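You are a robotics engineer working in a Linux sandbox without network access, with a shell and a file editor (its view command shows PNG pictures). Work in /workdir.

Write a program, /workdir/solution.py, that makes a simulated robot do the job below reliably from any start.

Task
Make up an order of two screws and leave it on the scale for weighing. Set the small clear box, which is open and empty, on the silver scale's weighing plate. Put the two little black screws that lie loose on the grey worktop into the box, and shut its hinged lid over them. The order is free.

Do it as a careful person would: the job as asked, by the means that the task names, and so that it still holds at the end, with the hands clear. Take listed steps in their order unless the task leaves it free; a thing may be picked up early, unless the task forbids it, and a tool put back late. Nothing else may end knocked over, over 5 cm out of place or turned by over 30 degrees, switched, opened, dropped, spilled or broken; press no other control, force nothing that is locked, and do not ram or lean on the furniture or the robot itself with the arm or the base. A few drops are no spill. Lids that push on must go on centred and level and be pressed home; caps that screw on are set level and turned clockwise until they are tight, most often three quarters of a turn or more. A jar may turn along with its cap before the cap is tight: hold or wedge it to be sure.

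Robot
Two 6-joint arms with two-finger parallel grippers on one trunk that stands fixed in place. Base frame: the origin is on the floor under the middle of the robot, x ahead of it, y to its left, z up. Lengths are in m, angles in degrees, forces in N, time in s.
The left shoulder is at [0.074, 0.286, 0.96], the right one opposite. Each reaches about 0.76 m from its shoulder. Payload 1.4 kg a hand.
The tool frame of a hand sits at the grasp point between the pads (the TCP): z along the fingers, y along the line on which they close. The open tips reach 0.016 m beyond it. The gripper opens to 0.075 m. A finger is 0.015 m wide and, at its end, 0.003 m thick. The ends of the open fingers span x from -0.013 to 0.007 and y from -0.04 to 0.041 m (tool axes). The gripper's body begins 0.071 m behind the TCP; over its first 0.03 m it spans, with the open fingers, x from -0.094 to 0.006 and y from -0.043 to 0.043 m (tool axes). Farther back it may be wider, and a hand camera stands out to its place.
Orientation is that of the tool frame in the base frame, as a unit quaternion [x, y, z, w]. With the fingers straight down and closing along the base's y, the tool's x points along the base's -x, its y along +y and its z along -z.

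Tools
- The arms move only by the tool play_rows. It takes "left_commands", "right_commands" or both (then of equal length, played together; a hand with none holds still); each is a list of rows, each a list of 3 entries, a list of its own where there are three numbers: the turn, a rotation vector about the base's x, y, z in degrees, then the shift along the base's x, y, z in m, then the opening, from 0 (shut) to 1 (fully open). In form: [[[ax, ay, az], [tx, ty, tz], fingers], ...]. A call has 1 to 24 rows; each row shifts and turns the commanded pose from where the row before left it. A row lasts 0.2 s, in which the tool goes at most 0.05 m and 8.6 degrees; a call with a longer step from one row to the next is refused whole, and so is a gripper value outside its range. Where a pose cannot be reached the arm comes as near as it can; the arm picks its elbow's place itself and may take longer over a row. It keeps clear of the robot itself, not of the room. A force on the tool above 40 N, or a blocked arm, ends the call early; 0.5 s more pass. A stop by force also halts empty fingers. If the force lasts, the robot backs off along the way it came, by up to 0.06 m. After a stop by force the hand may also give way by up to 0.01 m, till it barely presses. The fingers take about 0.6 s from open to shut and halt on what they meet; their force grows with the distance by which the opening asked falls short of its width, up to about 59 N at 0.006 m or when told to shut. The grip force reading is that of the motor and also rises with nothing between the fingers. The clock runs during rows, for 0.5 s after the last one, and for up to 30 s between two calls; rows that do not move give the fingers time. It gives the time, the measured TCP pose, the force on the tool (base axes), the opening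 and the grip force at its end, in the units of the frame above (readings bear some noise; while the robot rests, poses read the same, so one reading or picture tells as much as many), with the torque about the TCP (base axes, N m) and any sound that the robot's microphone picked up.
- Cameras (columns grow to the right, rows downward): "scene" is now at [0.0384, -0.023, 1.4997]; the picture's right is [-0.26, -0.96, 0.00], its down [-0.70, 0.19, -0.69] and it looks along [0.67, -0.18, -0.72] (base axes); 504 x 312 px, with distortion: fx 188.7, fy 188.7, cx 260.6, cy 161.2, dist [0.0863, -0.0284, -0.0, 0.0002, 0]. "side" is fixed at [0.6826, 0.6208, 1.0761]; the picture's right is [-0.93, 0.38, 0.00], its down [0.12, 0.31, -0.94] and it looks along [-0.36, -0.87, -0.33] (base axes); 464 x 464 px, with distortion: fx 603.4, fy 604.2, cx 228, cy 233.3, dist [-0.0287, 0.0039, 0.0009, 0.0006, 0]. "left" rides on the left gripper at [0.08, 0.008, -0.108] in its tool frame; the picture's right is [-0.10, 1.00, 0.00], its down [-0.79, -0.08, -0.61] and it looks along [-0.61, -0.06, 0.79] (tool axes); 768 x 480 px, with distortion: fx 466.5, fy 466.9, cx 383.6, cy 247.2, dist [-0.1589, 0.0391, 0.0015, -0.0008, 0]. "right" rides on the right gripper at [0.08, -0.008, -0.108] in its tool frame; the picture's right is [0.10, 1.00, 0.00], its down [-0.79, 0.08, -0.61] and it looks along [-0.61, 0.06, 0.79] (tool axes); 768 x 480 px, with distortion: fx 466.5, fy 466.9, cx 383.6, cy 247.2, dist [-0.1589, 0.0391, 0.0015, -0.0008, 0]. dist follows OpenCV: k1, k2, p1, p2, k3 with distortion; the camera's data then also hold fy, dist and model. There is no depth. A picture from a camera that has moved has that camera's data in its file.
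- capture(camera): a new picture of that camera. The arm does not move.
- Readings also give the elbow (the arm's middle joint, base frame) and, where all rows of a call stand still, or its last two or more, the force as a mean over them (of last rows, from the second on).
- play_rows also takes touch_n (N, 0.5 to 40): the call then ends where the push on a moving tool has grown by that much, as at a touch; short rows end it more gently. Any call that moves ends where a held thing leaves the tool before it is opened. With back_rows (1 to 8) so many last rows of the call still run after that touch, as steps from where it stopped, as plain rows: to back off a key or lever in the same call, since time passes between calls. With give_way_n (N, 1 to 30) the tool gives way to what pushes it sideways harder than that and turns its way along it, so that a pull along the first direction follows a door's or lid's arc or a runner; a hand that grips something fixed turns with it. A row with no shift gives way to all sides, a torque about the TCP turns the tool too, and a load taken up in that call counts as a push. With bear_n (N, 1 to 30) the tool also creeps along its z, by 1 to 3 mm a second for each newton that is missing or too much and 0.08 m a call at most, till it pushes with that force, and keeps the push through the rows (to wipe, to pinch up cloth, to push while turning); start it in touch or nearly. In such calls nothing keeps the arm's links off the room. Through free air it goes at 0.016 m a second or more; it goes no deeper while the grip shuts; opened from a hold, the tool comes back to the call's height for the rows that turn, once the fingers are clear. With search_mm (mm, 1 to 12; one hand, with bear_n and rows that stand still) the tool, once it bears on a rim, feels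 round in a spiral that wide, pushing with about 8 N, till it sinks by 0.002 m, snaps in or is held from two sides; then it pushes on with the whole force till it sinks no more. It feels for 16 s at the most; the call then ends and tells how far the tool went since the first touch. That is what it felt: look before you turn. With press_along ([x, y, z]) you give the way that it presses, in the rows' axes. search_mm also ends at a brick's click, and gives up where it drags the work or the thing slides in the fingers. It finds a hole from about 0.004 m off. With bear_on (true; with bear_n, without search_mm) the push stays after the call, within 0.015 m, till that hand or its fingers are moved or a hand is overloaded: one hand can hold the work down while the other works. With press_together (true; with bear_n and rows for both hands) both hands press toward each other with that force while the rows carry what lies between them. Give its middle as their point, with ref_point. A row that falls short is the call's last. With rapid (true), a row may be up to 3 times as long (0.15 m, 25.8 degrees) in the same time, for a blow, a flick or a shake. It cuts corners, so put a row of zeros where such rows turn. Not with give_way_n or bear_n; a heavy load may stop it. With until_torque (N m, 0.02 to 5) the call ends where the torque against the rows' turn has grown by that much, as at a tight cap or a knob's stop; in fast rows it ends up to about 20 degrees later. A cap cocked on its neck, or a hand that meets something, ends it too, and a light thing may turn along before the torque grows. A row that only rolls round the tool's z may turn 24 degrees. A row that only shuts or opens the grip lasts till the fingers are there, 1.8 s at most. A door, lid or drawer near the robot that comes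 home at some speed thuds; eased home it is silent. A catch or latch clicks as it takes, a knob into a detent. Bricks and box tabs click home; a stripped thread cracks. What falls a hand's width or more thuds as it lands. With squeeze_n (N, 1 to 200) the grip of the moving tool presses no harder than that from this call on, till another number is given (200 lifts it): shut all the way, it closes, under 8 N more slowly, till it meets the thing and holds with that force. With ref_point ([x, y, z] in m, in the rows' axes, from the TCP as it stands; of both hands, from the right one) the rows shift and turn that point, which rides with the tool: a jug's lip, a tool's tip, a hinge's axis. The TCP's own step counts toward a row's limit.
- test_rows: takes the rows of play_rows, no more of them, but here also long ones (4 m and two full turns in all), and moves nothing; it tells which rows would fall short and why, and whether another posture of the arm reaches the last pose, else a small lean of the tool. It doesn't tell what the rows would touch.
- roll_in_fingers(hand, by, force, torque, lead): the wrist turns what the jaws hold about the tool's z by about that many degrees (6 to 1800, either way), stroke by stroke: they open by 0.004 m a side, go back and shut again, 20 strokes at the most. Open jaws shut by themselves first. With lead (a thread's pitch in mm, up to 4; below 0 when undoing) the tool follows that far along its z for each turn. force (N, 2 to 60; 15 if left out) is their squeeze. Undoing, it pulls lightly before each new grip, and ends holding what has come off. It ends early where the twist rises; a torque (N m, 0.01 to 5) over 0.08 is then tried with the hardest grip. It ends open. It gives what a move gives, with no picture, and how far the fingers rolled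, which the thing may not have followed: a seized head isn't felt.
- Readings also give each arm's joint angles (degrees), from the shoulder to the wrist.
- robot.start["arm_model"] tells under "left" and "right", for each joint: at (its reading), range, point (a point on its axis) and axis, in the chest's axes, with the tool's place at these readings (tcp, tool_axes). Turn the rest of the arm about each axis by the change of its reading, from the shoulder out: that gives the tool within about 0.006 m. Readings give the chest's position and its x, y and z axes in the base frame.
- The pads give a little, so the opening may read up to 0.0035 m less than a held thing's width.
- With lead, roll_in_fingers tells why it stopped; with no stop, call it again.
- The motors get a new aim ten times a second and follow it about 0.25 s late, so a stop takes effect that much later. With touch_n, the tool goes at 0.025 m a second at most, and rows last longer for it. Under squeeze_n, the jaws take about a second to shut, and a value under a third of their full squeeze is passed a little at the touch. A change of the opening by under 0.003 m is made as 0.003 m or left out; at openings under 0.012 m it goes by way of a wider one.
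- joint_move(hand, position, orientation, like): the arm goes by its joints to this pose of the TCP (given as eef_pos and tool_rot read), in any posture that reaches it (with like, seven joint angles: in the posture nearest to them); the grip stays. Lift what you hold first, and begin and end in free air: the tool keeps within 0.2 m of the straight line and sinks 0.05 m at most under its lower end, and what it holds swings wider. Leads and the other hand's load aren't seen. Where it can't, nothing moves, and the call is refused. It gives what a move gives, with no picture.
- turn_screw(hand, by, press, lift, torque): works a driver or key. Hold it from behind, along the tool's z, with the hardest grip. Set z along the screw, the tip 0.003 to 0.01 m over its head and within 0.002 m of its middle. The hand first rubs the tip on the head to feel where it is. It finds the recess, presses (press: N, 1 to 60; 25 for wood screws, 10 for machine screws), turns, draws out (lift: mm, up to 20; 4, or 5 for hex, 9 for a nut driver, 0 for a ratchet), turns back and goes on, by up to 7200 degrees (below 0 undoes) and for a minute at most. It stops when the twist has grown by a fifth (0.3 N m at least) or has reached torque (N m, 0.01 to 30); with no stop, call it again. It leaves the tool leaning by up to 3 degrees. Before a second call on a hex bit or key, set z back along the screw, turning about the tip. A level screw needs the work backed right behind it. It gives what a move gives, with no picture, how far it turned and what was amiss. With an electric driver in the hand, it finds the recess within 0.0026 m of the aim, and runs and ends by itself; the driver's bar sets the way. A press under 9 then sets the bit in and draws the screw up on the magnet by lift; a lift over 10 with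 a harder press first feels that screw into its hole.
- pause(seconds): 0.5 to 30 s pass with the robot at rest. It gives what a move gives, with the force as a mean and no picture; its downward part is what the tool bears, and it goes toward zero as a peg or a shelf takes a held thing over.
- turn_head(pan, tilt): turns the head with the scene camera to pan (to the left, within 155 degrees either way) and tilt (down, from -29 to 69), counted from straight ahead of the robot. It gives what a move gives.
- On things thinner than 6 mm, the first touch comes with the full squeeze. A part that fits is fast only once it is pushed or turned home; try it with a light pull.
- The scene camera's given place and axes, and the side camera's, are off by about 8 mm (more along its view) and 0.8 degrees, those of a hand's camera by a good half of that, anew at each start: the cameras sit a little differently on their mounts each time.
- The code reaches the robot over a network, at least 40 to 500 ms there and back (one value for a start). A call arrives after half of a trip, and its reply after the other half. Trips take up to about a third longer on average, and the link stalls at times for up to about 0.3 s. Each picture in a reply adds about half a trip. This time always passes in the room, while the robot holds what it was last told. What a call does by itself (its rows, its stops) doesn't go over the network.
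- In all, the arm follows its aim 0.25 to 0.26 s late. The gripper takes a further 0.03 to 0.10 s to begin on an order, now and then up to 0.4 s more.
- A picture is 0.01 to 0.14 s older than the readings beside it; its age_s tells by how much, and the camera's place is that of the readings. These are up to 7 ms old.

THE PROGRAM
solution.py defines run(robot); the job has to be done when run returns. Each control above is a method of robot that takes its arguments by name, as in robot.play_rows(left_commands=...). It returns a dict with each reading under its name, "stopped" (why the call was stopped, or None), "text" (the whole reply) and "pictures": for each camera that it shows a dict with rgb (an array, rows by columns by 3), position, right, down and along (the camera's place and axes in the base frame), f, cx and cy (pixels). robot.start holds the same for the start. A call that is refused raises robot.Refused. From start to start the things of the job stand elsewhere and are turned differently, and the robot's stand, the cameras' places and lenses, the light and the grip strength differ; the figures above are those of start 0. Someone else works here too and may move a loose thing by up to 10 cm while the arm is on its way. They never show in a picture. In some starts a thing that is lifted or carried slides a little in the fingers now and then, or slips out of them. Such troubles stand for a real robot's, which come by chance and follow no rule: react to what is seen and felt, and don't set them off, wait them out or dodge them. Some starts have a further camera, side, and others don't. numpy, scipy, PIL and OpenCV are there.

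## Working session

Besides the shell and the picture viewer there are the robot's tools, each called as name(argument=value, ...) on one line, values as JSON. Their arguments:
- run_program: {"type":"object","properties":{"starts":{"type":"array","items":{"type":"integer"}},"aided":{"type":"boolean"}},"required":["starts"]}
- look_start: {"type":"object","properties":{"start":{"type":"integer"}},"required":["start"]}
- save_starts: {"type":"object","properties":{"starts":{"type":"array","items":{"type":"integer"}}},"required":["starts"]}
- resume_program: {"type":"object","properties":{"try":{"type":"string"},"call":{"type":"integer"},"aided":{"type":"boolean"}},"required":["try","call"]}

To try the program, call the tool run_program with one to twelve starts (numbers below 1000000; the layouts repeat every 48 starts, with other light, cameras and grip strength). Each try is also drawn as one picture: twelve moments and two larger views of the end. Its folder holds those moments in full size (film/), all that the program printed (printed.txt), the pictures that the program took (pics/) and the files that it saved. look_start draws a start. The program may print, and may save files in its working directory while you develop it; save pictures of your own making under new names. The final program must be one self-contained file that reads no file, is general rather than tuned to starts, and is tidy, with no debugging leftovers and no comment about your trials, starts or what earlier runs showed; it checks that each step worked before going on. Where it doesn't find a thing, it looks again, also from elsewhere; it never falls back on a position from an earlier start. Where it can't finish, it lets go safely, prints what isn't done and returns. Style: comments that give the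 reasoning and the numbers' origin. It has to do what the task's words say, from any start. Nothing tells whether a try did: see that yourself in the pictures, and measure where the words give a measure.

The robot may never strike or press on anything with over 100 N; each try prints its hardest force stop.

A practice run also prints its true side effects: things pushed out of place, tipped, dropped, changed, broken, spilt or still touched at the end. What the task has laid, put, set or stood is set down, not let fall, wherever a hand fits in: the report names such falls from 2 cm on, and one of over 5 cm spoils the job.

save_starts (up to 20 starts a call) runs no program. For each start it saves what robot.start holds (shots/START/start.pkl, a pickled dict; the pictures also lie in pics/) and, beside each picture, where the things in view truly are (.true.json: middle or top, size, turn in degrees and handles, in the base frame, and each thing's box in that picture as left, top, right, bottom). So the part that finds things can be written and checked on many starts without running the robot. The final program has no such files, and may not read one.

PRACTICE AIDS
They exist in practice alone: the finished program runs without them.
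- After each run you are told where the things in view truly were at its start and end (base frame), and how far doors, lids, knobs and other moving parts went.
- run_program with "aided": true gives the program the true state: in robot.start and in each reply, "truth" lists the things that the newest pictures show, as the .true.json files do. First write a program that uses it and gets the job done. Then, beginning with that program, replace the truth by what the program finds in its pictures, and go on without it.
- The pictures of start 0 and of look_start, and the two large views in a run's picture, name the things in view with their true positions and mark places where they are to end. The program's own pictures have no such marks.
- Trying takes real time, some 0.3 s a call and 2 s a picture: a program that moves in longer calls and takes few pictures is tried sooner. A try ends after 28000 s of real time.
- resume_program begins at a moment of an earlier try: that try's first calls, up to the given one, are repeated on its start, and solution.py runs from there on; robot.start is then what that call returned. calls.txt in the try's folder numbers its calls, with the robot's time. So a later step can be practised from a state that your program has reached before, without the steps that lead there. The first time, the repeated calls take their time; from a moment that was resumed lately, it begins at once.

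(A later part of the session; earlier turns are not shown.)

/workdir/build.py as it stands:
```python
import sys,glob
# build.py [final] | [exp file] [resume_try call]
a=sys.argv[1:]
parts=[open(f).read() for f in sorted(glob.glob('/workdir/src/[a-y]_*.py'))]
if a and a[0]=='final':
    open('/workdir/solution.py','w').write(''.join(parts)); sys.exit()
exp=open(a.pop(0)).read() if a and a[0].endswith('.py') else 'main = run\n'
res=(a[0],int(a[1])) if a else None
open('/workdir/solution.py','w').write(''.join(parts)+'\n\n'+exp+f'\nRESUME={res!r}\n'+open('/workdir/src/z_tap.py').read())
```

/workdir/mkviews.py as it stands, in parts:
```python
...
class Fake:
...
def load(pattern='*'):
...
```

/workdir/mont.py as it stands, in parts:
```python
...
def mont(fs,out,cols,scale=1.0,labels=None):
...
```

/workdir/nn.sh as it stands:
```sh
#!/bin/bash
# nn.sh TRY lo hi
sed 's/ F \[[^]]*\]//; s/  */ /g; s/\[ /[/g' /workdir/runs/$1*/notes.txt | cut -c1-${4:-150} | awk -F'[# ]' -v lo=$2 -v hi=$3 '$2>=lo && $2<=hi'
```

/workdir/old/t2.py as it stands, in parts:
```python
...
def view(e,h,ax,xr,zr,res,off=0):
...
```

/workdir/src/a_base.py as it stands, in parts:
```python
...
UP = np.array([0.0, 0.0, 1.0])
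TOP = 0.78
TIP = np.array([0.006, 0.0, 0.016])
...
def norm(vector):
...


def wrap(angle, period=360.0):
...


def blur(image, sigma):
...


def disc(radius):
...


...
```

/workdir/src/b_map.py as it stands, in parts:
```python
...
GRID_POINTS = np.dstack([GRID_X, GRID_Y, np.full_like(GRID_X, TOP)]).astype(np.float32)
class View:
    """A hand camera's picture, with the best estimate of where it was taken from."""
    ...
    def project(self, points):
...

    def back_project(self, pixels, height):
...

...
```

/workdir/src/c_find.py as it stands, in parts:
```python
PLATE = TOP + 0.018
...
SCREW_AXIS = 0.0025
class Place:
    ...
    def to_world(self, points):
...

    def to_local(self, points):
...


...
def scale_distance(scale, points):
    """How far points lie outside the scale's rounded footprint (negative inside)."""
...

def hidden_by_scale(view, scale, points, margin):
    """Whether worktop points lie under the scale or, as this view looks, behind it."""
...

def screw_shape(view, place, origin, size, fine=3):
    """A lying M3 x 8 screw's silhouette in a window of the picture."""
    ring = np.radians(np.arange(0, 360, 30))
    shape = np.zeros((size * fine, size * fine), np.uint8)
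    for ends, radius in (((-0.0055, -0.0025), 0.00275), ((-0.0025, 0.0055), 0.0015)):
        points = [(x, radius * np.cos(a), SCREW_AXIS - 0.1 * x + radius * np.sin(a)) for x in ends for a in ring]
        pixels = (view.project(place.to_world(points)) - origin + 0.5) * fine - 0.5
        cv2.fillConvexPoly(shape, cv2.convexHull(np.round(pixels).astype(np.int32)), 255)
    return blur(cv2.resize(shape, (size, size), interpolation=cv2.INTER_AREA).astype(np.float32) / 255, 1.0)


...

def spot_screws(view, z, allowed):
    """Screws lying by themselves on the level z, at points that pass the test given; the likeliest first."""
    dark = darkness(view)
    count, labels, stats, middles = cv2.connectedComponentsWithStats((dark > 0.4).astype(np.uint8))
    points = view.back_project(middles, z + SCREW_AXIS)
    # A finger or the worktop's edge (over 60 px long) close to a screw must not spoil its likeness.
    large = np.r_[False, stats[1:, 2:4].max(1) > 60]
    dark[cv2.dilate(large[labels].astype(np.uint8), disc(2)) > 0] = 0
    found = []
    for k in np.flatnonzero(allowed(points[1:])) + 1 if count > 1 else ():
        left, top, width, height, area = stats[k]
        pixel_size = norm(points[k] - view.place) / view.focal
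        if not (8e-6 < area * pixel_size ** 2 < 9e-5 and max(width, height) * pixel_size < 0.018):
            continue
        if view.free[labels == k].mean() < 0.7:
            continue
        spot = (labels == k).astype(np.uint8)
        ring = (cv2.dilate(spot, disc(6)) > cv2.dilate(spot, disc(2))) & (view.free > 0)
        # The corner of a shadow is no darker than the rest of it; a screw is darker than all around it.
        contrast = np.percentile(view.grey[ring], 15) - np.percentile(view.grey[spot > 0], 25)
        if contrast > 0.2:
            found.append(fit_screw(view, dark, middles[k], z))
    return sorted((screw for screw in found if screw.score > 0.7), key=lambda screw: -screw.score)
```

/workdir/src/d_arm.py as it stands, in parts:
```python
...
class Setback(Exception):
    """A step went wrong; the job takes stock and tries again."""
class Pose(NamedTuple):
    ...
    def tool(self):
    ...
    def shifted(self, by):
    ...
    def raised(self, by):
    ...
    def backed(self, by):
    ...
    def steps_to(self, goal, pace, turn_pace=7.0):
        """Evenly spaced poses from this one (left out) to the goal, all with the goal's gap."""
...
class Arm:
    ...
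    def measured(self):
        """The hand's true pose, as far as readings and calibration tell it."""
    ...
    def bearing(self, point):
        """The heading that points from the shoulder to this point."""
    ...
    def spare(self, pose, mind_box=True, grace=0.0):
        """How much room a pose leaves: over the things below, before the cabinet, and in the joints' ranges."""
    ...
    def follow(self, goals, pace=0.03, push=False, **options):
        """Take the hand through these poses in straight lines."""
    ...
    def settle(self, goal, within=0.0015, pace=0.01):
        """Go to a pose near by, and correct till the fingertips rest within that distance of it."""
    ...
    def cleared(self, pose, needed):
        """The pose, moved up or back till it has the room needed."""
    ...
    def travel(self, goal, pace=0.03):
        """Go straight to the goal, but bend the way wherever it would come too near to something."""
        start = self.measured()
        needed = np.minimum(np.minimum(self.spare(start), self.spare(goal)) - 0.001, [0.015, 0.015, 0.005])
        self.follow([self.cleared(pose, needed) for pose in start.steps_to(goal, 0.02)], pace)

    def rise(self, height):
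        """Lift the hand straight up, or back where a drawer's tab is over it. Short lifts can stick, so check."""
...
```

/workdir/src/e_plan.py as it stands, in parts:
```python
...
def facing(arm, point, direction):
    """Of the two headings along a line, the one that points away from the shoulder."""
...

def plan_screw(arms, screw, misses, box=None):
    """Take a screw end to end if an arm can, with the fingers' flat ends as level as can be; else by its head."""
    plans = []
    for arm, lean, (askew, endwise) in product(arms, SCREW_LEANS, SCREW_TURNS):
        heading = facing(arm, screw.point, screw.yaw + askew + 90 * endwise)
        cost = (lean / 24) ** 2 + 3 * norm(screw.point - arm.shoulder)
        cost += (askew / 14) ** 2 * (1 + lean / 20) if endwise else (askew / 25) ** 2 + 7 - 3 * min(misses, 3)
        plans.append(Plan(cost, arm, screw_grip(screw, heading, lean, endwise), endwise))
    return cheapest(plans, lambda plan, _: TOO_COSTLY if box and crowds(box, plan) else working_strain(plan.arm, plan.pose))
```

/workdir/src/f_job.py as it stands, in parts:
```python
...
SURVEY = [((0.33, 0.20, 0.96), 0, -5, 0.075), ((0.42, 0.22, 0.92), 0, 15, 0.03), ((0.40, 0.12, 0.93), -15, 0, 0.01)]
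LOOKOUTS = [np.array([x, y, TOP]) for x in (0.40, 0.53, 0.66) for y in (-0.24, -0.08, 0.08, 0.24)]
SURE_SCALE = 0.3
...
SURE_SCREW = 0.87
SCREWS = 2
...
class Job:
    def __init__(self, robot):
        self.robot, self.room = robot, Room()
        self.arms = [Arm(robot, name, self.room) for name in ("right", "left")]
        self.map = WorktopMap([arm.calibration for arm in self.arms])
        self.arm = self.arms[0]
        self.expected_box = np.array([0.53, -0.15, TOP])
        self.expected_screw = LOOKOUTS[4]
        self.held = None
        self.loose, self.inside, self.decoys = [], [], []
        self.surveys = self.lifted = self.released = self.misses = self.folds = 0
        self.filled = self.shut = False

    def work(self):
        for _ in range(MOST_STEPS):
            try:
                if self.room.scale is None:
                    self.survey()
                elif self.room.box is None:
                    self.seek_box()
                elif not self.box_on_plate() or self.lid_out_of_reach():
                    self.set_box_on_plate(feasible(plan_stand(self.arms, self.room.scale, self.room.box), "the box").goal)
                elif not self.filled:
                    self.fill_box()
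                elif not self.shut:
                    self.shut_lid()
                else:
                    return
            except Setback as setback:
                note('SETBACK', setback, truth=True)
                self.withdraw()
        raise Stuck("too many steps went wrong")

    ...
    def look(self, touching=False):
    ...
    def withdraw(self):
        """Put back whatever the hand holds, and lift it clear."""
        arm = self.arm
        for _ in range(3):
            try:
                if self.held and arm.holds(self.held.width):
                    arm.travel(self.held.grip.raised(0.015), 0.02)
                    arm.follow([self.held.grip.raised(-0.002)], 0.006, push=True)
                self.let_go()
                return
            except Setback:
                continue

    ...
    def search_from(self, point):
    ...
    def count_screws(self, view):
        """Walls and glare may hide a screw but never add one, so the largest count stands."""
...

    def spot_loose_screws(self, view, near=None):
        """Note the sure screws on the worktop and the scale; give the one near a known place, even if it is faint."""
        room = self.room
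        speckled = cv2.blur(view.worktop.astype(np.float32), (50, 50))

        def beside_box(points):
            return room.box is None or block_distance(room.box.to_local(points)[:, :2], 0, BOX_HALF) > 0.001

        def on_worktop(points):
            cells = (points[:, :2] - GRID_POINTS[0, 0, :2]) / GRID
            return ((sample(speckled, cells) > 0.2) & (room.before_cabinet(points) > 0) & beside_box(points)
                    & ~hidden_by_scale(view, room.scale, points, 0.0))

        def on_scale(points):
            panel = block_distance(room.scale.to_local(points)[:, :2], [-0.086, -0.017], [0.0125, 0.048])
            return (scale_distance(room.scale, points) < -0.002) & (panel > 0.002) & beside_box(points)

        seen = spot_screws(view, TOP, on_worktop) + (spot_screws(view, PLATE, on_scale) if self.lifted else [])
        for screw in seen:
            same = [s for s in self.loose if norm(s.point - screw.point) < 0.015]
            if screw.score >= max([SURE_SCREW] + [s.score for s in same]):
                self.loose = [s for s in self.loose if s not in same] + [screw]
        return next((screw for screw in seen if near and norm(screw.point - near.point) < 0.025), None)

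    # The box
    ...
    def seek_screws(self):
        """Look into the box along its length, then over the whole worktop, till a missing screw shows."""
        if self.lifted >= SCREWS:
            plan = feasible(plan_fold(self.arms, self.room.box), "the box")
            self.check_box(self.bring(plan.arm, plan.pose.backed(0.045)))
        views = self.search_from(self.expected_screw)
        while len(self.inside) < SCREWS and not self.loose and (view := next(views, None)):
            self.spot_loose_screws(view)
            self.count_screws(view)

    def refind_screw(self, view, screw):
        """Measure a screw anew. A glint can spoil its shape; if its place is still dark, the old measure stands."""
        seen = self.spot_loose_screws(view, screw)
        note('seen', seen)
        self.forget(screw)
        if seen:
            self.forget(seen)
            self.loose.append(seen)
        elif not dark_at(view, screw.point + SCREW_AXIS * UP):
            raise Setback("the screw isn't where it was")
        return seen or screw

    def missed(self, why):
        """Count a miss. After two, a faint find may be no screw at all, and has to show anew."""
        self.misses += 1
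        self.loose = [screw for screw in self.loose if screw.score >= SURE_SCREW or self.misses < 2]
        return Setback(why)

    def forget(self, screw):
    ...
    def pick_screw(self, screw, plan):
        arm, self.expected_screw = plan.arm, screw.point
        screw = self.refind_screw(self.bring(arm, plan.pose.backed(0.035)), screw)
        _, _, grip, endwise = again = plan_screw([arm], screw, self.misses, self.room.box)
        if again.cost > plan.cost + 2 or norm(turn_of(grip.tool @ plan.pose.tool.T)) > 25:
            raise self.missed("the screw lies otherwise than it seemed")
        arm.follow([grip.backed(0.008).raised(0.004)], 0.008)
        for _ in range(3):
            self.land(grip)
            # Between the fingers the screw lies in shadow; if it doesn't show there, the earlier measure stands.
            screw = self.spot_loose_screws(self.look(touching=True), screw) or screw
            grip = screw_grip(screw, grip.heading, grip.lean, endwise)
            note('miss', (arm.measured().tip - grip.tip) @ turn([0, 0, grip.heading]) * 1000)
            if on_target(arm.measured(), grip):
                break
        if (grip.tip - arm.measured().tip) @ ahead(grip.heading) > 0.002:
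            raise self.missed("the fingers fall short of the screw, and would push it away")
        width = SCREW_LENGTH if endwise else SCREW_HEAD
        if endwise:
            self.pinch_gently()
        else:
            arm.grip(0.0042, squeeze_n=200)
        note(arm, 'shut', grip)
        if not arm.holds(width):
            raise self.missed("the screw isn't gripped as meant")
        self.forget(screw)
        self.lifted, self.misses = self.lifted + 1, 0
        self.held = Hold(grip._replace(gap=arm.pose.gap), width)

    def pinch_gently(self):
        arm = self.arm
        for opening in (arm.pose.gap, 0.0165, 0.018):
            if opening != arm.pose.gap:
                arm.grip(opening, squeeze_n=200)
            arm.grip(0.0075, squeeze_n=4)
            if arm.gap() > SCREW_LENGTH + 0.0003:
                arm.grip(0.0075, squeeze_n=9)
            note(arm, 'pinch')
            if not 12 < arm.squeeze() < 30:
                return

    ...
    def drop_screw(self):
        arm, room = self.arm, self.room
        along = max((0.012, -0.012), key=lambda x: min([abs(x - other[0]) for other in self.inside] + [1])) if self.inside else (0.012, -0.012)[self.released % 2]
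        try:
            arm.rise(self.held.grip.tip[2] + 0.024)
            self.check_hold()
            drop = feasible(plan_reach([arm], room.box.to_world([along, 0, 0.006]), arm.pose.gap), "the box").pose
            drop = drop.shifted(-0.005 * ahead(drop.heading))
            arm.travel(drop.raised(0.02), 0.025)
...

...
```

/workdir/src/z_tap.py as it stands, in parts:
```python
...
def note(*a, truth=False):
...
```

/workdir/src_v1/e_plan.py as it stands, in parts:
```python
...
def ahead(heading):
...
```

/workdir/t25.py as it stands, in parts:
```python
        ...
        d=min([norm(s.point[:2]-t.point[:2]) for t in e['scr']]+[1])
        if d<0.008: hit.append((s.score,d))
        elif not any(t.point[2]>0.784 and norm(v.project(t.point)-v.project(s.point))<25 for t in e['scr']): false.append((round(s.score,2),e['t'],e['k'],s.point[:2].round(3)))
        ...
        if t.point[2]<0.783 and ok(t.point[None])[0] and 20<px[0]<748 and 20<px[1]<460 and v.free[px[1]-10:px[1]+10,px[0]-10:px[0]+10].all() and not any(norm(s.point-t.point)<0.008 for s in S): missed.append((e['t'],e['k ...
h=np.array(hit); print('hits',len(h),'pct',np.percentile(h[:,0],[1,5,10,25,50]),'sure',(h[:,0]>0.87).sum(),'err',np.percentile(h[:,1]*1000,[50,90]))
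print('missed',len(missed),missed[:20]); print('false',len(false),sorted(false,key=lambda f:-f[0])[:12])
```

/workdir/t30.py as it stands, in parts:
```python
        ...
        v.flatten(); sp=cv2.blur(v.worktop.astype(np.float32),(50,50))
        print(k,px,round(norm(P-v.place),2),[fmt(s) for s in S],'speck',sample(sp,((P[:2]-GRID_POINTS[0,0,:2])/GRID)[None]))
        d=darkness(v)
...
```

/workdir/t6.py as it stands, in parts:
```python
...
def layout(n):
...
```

View /workdir/v/a.png

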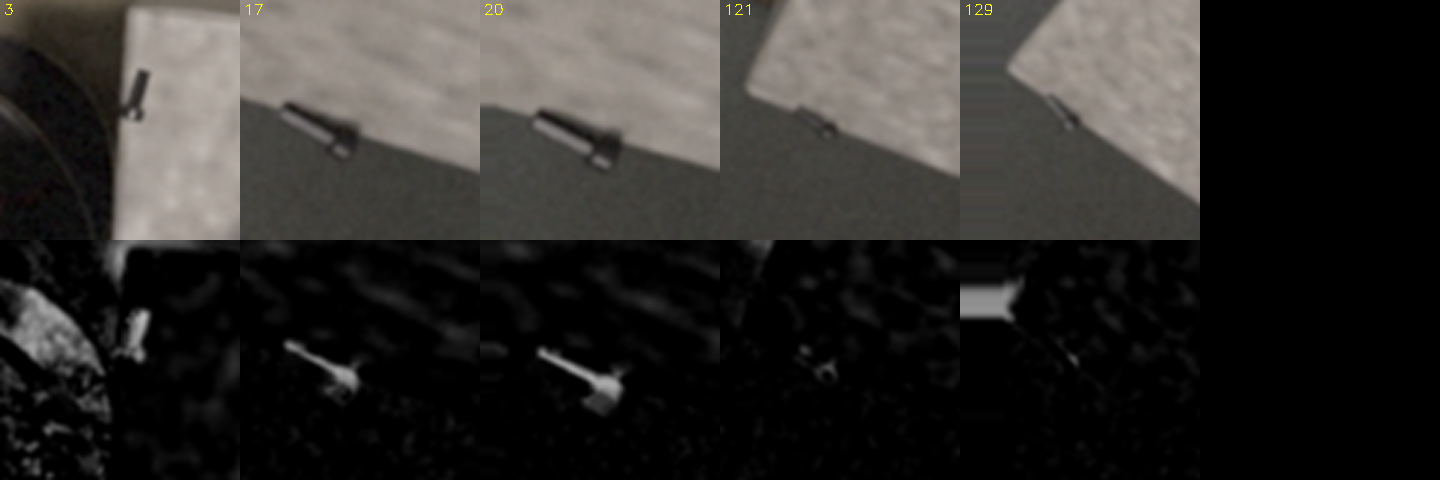

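```bash
cd /workdir && ./nn.sh 048_start34 26 160 230 | grep -E " screw \(|seen|shut|SETBACK|stand" | sed 's/box \[[^|]*|//; s/lid [0-9.]* |//; s/> <.*> local/> local/' | cut -c1-170 | head -40; ./nn.sh 048_start34 380 450 230 | grep -E " screw \(|seen|shut|SETBACK|stand|down" | sed 's/lid [0-9.]* |//; s/> <.*> local/> local/' | cut -c1-190
```

```text
#29 screw (0.4223,-0.1756,20.0; 0.96) <1.3 right [420. -171. 780.] h-70 l5 b0 True> local [-229.8 -80.9 -18. ] 
#31 seen (0.4219,-0.1762,15.0; 0.87) 
#31 SETBACK the screw lies otherwise than it seemed  scr [0.426, -0.166, 0.783] y15 | scr [0.625, 0.195, 0.783] y84 | lid 150.0
#32 screw (0.6291,0.1804,85.0; 0.96) <3.2 left [628. 181. 780.] h-5 l28 b0 True> local [127.2 124.1 -18. ] 
#35 seen (0.6295,0.1802,85.0; 0.90) 
#42 shut [5.7 -4.1 2.2] gap 0.0102 5.0 
#51 SETBACK sabotage  scr [0.426, -0.166, 0.783] y15 | scr [0.604, 0.081, 0.803] y-112 | lid 150.0
#52 screw (0.4219,-0.1762,15.0; 0.87) <1.3 right [423. -181. 780.] h105 l5 b0 True> local [-230.4 -81.3 -18. ] 
#55 seen (0.4227,-0.1772,20.0; 0.90) 
#55 SETBACK the screw lies otherwise than it seemed  scr [0.426, -0.166, 0.783] y15 | scr [0.604, 0.081, 0.803] y-112 | lid 150.0
#56 screw (0.4227,-0.1772,20.0; 0.90) <1.3 right [421. -172. 780.] h-70 l5 b0 True> local [-230.2 -82.6 -18. ] 
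#59 seen (0.4219,-0.1762,15.0; 0.88) 
#59 SETBACK the screw lies otherwise than it seemed  scr [0.426, -0.166, 0.783] y15 | scr [0.604, 0.081, 0.803] y-112 | lid 150.0
#60 screw (0.4219,-0.1762,15.0; 0.88) <1.3 right [423. -181. 780.] h105 l5 b0 True> local [-230.5 -81.3 -18. ] 
#63 seen (0.4229,-0.1773,15.0; 0.89) 
#67 shut [0.7 -0.9 1.7] gap 0.0102 5.4 
#81 screw (0.6102,0.0658,-15.0; 0.91) <25.0 None None > local [52.9 33.9 0. ] 
#81 stand (0.5781,-0.0190,30.0; 0.00) carry <0.5 right [588. -6. 804.] h30 l34 b0 0.0018> 
#92 shut [0.4 0.5 1.1] gap 0.0016 50.2 
#100 screw (0.6102,0.0658,-15.0; 0.91) <10.8 left [606. 67. 798.] h-15 l34 b0 False> local [68.7 59.8 0. ] 
#103 seen (0.6116,0.0652,160.0; 0.71) 
#110 shut [-1.6 -3.6 2.1] gap 0.0032 0.2 
#110 SETBACK the screw isn't gripped as meant  scr [0.597, 0.002, 0.804] y-73 | scr [0.604, 0.081, 0.803] y-112 | lid 150.0
#112 screw (0.6116,0.0652,160.0; 0.71) <7.8 left [615. 64. 798.] h-20 l34 b0 False> local [69.6 58.6 0. ] 
#114 seen (0.6105,0.0649,160.0; 0.71) 
#121 shut [1.3 -2.3 1.9] gap 0.0045 0.4 
#121 SETBACK the screw isn't gripped as meant  scr [0.597, 0.002, 0.804] y-73 | scr [0.604, 0.081, 0.803] y-112 | lid 150.0
#129 screw (0.6105,0.0650,-25.0; 0.89) <4.8 left [606. 67. 798.] h-25 l34 b0 False> local [68. 58.8 0. ] 
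#131 seen (0.6112,0.0648,155.0; 0.71) 
#137 shut [0.4 -1.2 1.6] gap 0.0051 0.1 
#137 SETBACK the screw isn't gripped as meant  scr [0.597, 0.002, 0.804] y-73 | scr [0.604, 0.081, 0.803] y-112 | lid 150.0
#145 screw (0.6103,0.0651,-25.0; 0.89) <1.8 left [606. 67. 798.] h-25 l34 b0 False> local [68.1 58.3 0. ] 
#147 seen (0.6109,0.0646,155.0; 0.74) 
#153 shut [1.7 -1.1 1.4] gap 0.0045 0.5 
#153 SETBACK the screw isn't gripped as meant  scr [0.597, 0.002, 0.804] y-73 | scr [0.604, 0.081, 0.803] y-112 | lid 150.0
#387 screw (0.6102,0.0657,-25.0; 0.91) <1.8 left [606. 68. 798.] h-25 l34 b0 False> local [67.3 60.2 0. ] 
#389 seen (0.6108,0.0651,155.0; 0.76) 
#394 shut [1.6 -0.1 1.4] gap 0.0051 0.0 
#394 SETBACK the screw isn't gripped as meant box [0.579, -0.005, 0.803] y30 t0 | scr [0.597, 0.002, 0.804] y-73 | scr [0.604, 0.081, 0.803] y-112 | lid 150.0
#402 screw (0.6110,0.0655,-25.0; 0.89) <1.8 left [607. 67. 798.] h-25 l34 b0 False> local [71.5 58.8 0. ] 
#404 seen (0.6111,0.0651,155.0; 0.77) 
#414 shut [-1.7 -3.2 1.7] gap 0.0038 0.0 
#414 SETBACK the screw isn't gripped as meant box [0.579, -0.006, 0.803] y30 t0 | scr [0.597, 0.002, 0.804] y-73 | scr [0.595, 0.08, 0.8] y-167 | lid 150.0
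#422 screw (0.5958,0.0662,-175.0; 0.89) <1.8 left [599. 66. 798.] h5 l34 b0 False> local [55.1 67.3 0. ] 
#424 seen (0.5958,0.0655,-180.0; 0.86) 
#430 shut [0.4 -1.7 1.8] gap 0.0045 4.1 
#433 SETBACK the box isn't where it was box [0.577, -0.025, 0.803] y30 t0 | scr [0.595, -0.015, 0.804] y-74 | scr [0.571, -0.011, 0.834] y155 | lid 150.0
#446 stand (0.5666,0.0093,-45.0; 0.00) carry <0.6 left [420. 9. 786.] h-92 l28 b0 0.0018> 
#449 SETBACK the box isn't where it was box [0.566, -0.003, 0.817] y30 t93 | scr [0.585, 0.009, 0.808] y24 | scr [0.587, 0.084, 0.8] y-172 | lid 86.7
```

```bash
cd /workdir && python3 t25.py 2>&1 | cut -c1-900; python3 - <<'EOF'
def sub(f, a, b):
    s = open(f).read(); assert s.count(a) == 1, (f, a, s.count(a)); open(f, 'w').write(s.replace(a, b))
J, A, P, C = 'src/f_job.py', 'src/d_arm.py', 'src/e_plan.py', 'src/c_find.py'
s = open(C).read()
a, b = s.index('def screw_shape'), s.index('def spot_screws')
s = s[:a] + '''class Screw(Place):
    """A screw that lies with its head toward -x, or one that has fallen and stands on its head."""

    def __init__(self, x, y, z, yaw, score=0.0, upright=False):
        super().__init__(x, y, z, yaw, score)
        self.upright = upright

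    def shape(self, view, origin, size, fine=3):
        """Its silhouette in a window of the picture: an M3 x 8 with a cap head, which tilts it by 1 in 10."""
        ring = np.radians(np.arange(0, 360, 30))
        shape = np.zeros((size * fine, size * fine), np.uint8)
        for ends, radius in (((-0.0055, -0.0025), 0.00275), ((-0.0025, 0.0055), 0.0015)):
            x, y, z = np.array([(end, radius * np.cos(a), radius * np.sin(a)) for end in ends for a in ring]).T
            points = np.c_[z, y, x + 0.0055] if self.upright else np.c_[x, y, z + SCREW_AXIS - 0.1 * x]
            pixels = (view.project(self.to_world(points)) - origin + 0.5) * fine - 0.5
            cv2.fillConvexPoly(shape, cv2.convexHull(np.round(pixels).astype(np.int32)), 255)
        return blur(cv2.resize(shape, (size, size), interpolation=cv2.INTER_AREA).astype(np.float32) / 255, 1.0)


def fit_screw(view, dark, pixel, z):
    """The screw that best explains a dark spot; its score is the likeness, up to 1."""
    half = int(0.009 * view.focal / norm(view.back_project([pixel], z)[0] - view.place)) + 3
    slack = half // 2 + 1
    origin = np.round(pixel) - half
    window = cv2.getRectSubPix(dark, (2 * (half + slack) + 1,) * 2, tuple((origin + half).astype(float)))

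    def fit(yaw, upright=False):
        height = z + (0.0055 if upright else SCREW_AXIS)
        guess = Screw(*view.back_project([pixel], height)[0, :2], z, yaw, upright=upright)
        likeness = cv2.matchTemplate(window, guess.shape(view, origin, 2 * half + 1), cv2.TM_CCOEFF_NORMED)
        _, score, _, shift = cv2.minMaxLoc(likeness)
        return Screw(*view.back_project([pixel + np.array(shift) - slack], height)[0, :2], z, yaw, score, upright)

    rough = max(map(fit, range(0, 360, 20)), key=lambda screw: screw.score)
    lying = max([rough] + [fit(rough.yaw + by) for by in (-10, -5, 5, 10)], key=lambda screw: screw.score)
    standing = fit(0, upright=True)
    return standing if standing.score > lying.score + 0.03 else lying


''' + s[b:]
open(C, 'w').write(s)
EOF
sed -i "s/hit.append((s.score,d))/hit.append((s.score,d,s.upright))/; s/^h=np.array(hit); print('hits'/h=np.array(hit); print('upright',h[:,2].sum(),'hits'/" t25.py; python3 t25.py 2>&1 | cut -c1-900; sed -i "s/\[fmt(s) for s in S\]/[fmt(s)+'U'*s.upright for s in S]/" t30.py; python3 t30.py 048_start34 0.608 0.066 0.801 | head -24
```

```text
hits 153 pct [0.76 0.81 0.85 0.91 0.94] sure 129 err [1.63 3.43]
missed 8 [('018_start42', 14), ('019_start31', 51), ('019_start31', 72), ('019_start43', 3), ('019_start43', 5), ('019_start43', 7), ('019_start43', 14), ('019_start7', 47)]
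false 53 [(0.87, '019_start3', 38, array([0.36, 0.08])), (0.83, '014_start45', 14, array([ 0.33, -0.02])), (0.82, '018_start42', 26, array([ 0.61, -0.07])), (0.82, '019_start45', 10, array([ 0.38, -0.14])), (0.81, '019_start45', 14, array([ 0.33, -0.02])), (0.81, '019_start7', 12, array([0.64, 0.39])), (0.81, '019_start7', 52, array([0.67, 0.4 ])), (0.8, '014_start12', 7, array([ 0.44, -0.28])), (0.8, '018_start8', 7, array([ 0.42, -0.23])), (0.79, '014_start7', 12, array([0.64, 0.39])), (0.79, '018_start0', 3, array([ 0.32, -0.28])), (0.79, '019_start7', 71, array([0.67, 0.4 ]))]
upright 0.0 hits 154 pct [0.76 0.81 0.85 0.91 0.94] sure 130 err [1.63 3.43]
missed 7 [('018_start42', 14), ('019_start31', 72), ('019_start43', 3), ('019_start43', 5), ('019_start43', 7), ('019_start43', 14), ('019_start7', 47)]
false 57 [(0.87, '019_start3', 38, array([0.36, 0.08])), (0.83, '014_start45', 14, array([ 0.33, -0.02])), (0.82, '018_start42', 26, array([ 0.61, -0.07])), (0.82, '019_start45', 10, array([ 0.38, -0.14])), (0.81, '019_start45', 14, array([ 0.33, -0.02])), (0.81, '019_start7', 12, array([0.64, 0.39])), (0.81, '019_start7', 52, array([0.67, 0.4 ])), (0.81, '019_start7', 56, array([0.38, 0.17])), (0.8, '014_start12', 7, array([ 0.44, -0.28])), (0.8, '018_start8', 7, array([ 0.42, -0.23])), (0.79, '014_start7', 12, array([0.64, 0.39])), (0.79, '018_start0', 3, array([ 0.32, -0.28]))]
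5 [722 290] 0.48 [] speck [0.]
12 [250 249] 0.4 [] speck [0.68]
17 [594 298] 0.38 [] speck [0.]
19 [598 315] 0.37 [] speck [0.]
24 [489 203] 0.21 [] speck [0.43]
29 [478 191] 0.24 [] speck [0.4]
35 [ 64 214] 0.2 [] speck [0.3]
41 [ 15 268] 0.18 [] speck [0.05]
51 [408 103] 0.16 ['(0.6070,0.0655,0.0; 0.83)U'] speck [0.66]
70 [466 172] 0.2 [] speck [0.45]
76 [453 166] 0.23 [] speck [0.35]
78 [424 178] 0.23 [] speck [0.4]
81 [483 117] 0.27 ['(0.6055,0.0646,0.0; 0.94)U'] speck [0.76]
84 [484 188] 0.23 [] speck [0.33]
89 [493 202] 0.22 [] speck [0.42]
95 [538 213] 0.23 [] speck [0.35]
100 [518 202] 0.26 [] speck [0.29]
103 [379 154] 0.17 ['(0.6063,0.0647,0.0; 0.83)U'] speck [0.71]
109 [372 185] 0.14 ['(0.6067,0.0675,0.0; 0.72)U'] speck [0.7]
114 [371 138] 0.17 ['(0.6074,0.0658,0.0; 0.82)U'] speck [0.69]
120 [371 185] 0.14 [] speck [0.69]
126 [470 210] 0.25 [] speck [0.33]
129 [378 102] 0.28 ['(0.6051,0.0652,0.0; 0.92)U'] speck [0.58]
131 [382 155] 0.18 ['(0.6063,0.0665,0.0; 0.80)U'] speck [0.63]
```

```bash
cd /workdir && python3 - <<'EOF'
def sub(f, a, b):
    s = open(f).read(); assert s.count(a) == 1, (f, a, s.count(a)); open(f, 'w').write(s.replace(a, b))
J, A, P, C = 'src/f_job.py', 'src/d_arm.py', 'src/e_plan.py', 'src/c_find.py'
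sub(J, "for x in (0.40, 0.53, 0.66) for", "for x in (0.32, 0.43, 0.54, 0.66) for")
sub(J, "self.expected_screw = LOOKOUTS[4]", "self.expected_screw = np.array([0.45, -0.2, TOP])")
# spotting
sub(J, '''    def spot_loose_screws(self, view, near=None):
        """Note the sure screws on the worktop and the scale; give the one near a known place, even if it is faint."""
''', '''    def spot_loose_screws(self, view):
        """Note the sure screws on the worktop and the scale; give these and the faint ones too."""
''')
sub(J, '''        return next((screw for screw in seen if near and norm(screw.point - near.point) < 0.025), None)
''', '''        return seen

    def spot_again(self, view, screw):
        return next((seen for seen in self.spot_loose_screws(view) if norm(seen.point - screw.point) < 0.025), None)
''')
sub(J, "seen = self.spot_loose_screws(view, screw)", "seen = self.spot_again(view, screw)")
sub(J, "self.spot_loose_screws(self.look(touching=True), screw) or screw", "self.spot_again(self.look(touching=True), screw) or screw")
sub(J, '''        views = self.search_from(self.expected_screw)
        while len(self.inside) < SCREWS and not self.loose and (view := next(views, None)):
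            self.spot_loose_screws(view)
            self.count_screws(view)
''', '''        views, faint = self.search_from(self.expected_screw), []
        while len(self.inside) < SCREWS and not self.loose and (view := next(views, None)):
            faint += self.spot_loose_screws(view)
            self.count_screws(view)
        # A screw on the worktop's very edge only shows faintly; but unlike a thing beyond the edge, it shows at the
        # same place from different sides.
        if not self.loose and self.released < SCREWS:
            note('faint', *faint)
            for screw in sorted(faint, key=lambda screw: -screw.score):
                doubted = any(norm(screw.point - decoy) < 0.015 for decoy in self.decoys)
                if not doubted and sum(norm(screw.point - other.point) < 0.004 for other in faint) > 1:
                    self.loose.append(screw)
                    self.decoys.append(screw.point)
''')
sub(J, '''    def missed(self, why):
        """Count a miss. After two, a faint find may be no screw at all, and has to show anew."""
        self.misses += 1
        self.loose = [screw for screw in self.loose if screw.score >= SURE_SCREW or self.misses < 2]
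        return Setback(why)
''', '''    def missed(self, screw, why):
        """Count a miss. After two, a faint find may be no screw at all, and has to show anew."""
        self.misses += 1
        if screw.score < SURE_SCREW and self.misses >= 2:
            self.forget(screw)
        return Setback(why)
''')
s = open(J).read().replace('self.missed("', 'self.missed(screw, "'); open(J, 'w').write(s)
sub(J, '''        _, _, grip, endwise = again = plan_screw([arm], screw, self.misses, self.room.box)
''', '''        if screw.upright:
            self.push_over(screw, plan.pose)
        _, _, grip, endwise = again = plan_screw([arm], screw, self.misses, self.room.box, plan.pose.heading)
''')
sub(J, '''    def pinch_gently(self):
''', '''    def push_over(self, screw, near):
        """Lay a standing screw down, or it might stand in the box too, under the lid: push it 8 mm over its foot."""
        arm = self.arm
        beside = near._replace(tip=screw.point + 0.008 * UP - 0.001 * ahead(near.heading))
        arm.settle(beside, 0.002)
        inward = np.sign(beside.tool[:, 1] @ (self.room.scale.point - screw.point)) * beside.tool[:, 1]
        arm.follow([beside.shifted((beside.gap / 2 + 0.005) * inward)], 0.01, push=True)
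        self.expected_screw = screw.point
        self.forget(screw)
        raise Setback("the screw stood on its head")

    def pinch_gently(self):
''')
sub(P, '''def plan_screw(arms, screw, misses, box=None):''', '''def plan_screw(arms, screw, misses, box=None, near=None):''')
sub(P, '''        heading = facing(arm, screw.point, screw.yaw + askew + 90 * endwise)
''', '''        base = arm.bearing(screw.point) if near is None else near
        heading = base + (askew if screw.upright else wrap(screw.yaw + askew + 90 * endwise - base, 180))
''')
# travel
sub(A, '''        start = self.measured()
        needed = np.minimum(np.minimum(self.spare(start), self.spare(goal)) - 0.001, [0.015, 0.015, 0.005])
        self.follow([self.cleared(pose, needed) for pose in start.steps_to(goal, 0.02)], pace)
''', '''        start, way = self.measured(), []
        ends = [(end.tip, self.spare(end) - 0.001) for end in (start, goal)]
        for pose in start.steps_to(goal, 0.02):
            # No more room is asked than the ends have, but the height over things grows with the distance from them.
            needed = [spare + [0.5 * norm(pose.tip - tip), 0, 0] for tip, spare in ends]
            way.append(self.cleared(pose, np.min(needed + [[0.015, 0.015, 0.005]], axis=0)))
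        self.follow(way, pace)
''')
sub(J, '''            arm.rise(self.held.grip.tip[2] + 0.024)
''', '''            arm.rise(PLATE + (0.04 if self.held.grip.tip[2] >= PLATE else 0.006))
''')
sub(J, '''                    arm.travel(self.held.grip.raised(0.015), 0.02)
''', '''                    if self.room.box is None:
                        arm.rise(PLATE + 0.045)
                    arm.travel(self.held.grip.backed(0.045), 0.02)
                    arm.follow([self.held.grip.raised(0.012)], 0.01)
''')
EOF
cat > t31.py <<'EOF'
exec(open('/workdir/t6.py').read().split("if __name__=='__main__':\n  for")[0])
ims=[]
for n in map(int,sys.argv[1:]):
    st=pickle.load(open(f'/workdir/shots/{n}/start.pkl','rb')); job=Job(Fake(st)); room=job.room
    room.scale,box,scr,room.cabinet=layout(n)
    def bring(arm,pose):
        p=dict(st['pictures'][arm.name]); c=arm.calibration; tcp=pose.tip-pose.tool@TIP
        ax=pose.tool@c.given_axes; p.update(position=tcp+pose.tool@c.given_place,right=ax[:,0],down=ax[:,1],along=ax[:,2])
        return View(p,c,0.012)
    job.bring=bring
    G=GRID_POINTS[::2,::2]; cnt=np.zeros(G.shape[:2]); k=0
    for v in job.search_from(LOOKOUTS[0]):
        k+=1; px=v.project(G); fr=cv2.erode(v.free,disc(8),borderValue=0)
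        cnt+=(cv2.remap(fr,px,None,0)>0)&(np.linalg.norm(G-v.place,axis=2)<0.36)&~hidden_by_scale(v,room.scale,G,0.003)&((G-v.place)@v.axes[:,2]>0)
    im=np.array([(0,0,255),(0,200,255),(0,200,0),(0,120,0)],np.uint8)[np.minimum(cnt,3).astype(int)]
    loc=room.cabinet.to_local(G); im[(loc[...,0]>0)|(loc[...,0]<-0.34)]//=3; im[scale_distance(room.scale,G)<0]=128
    for y in(-0.24,0.26,0.31): im[int((y+0.38)/0.002)]=255
    ims.append(im); print(n,k)
mont(ims,'/workdir/v/a.png',4,1.0,sys.argv[1:])
EOF
python3 t31.py 44 34 7 45
```

```text
44 25
34 25
7 25
45 24
```

View /workdir/v/a.png

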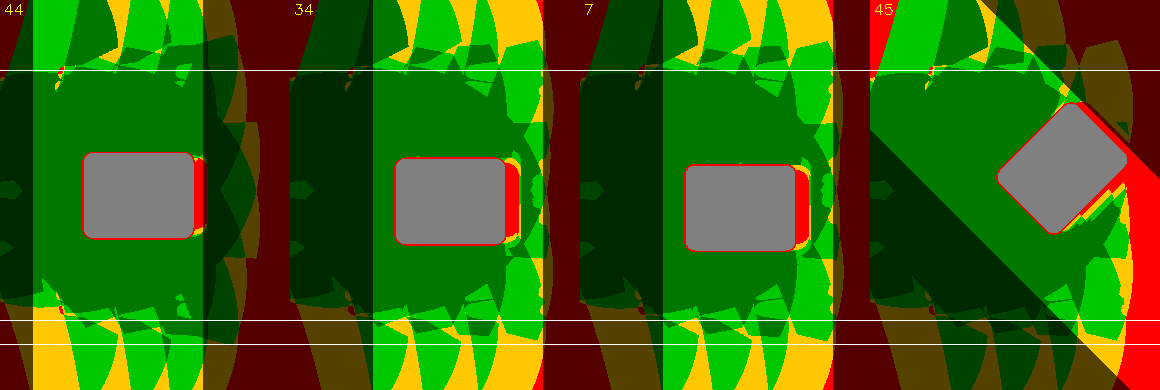

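```bash
cd /workdir && python3 - <<'EOF'
s=open('src/f_job.py').read()
a='LOOKOUTS = [np.array([x, y, TOP]) for x in (0.32, 0.43, 0.54, 0.66) for y in (-0.24, -0.08, 0.08, 0.24)]'
assert a in s
s=s.replace(a,'''LOOKOUTS = [np.array([x, y, TOP]) for x, wide in ((0.32, 0.28), (0.41, 0.21), (0.53, 0.27), (0.66, 0.21))
            for y in (-wide, -0.08, 0.08, wide)]''')
open('src/f_job.py','w').write(s)
EOF
python3 t31.py 44 34 7 45; python3 build.py exp/s1.py
```

```text
44 25
34 25
7 25
45 25
```

View /workdir/v/a.png

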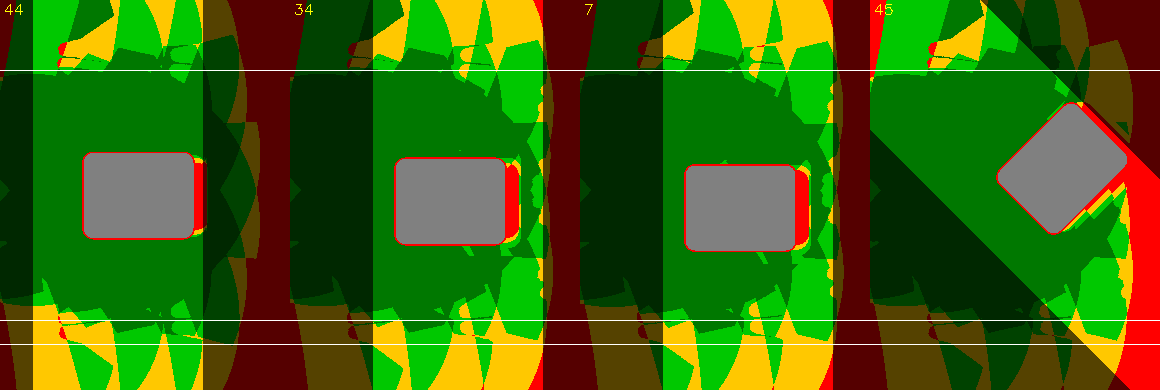

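```bash
cd /workdir && sed -i 's/((0.32, 0.28), (0.41, 0.21), (0.53, 0.27), (0.66, 0.21))/((0.32, 0.2), (0.4, 0.28), (0.53, 0.22), (0.66, 0.26))/' src/f_job.py && python3 t31.py 44 34 7 45; python3 build.py exp/s1.py
```

```text
44 25
34 25
7 25
45 24
```

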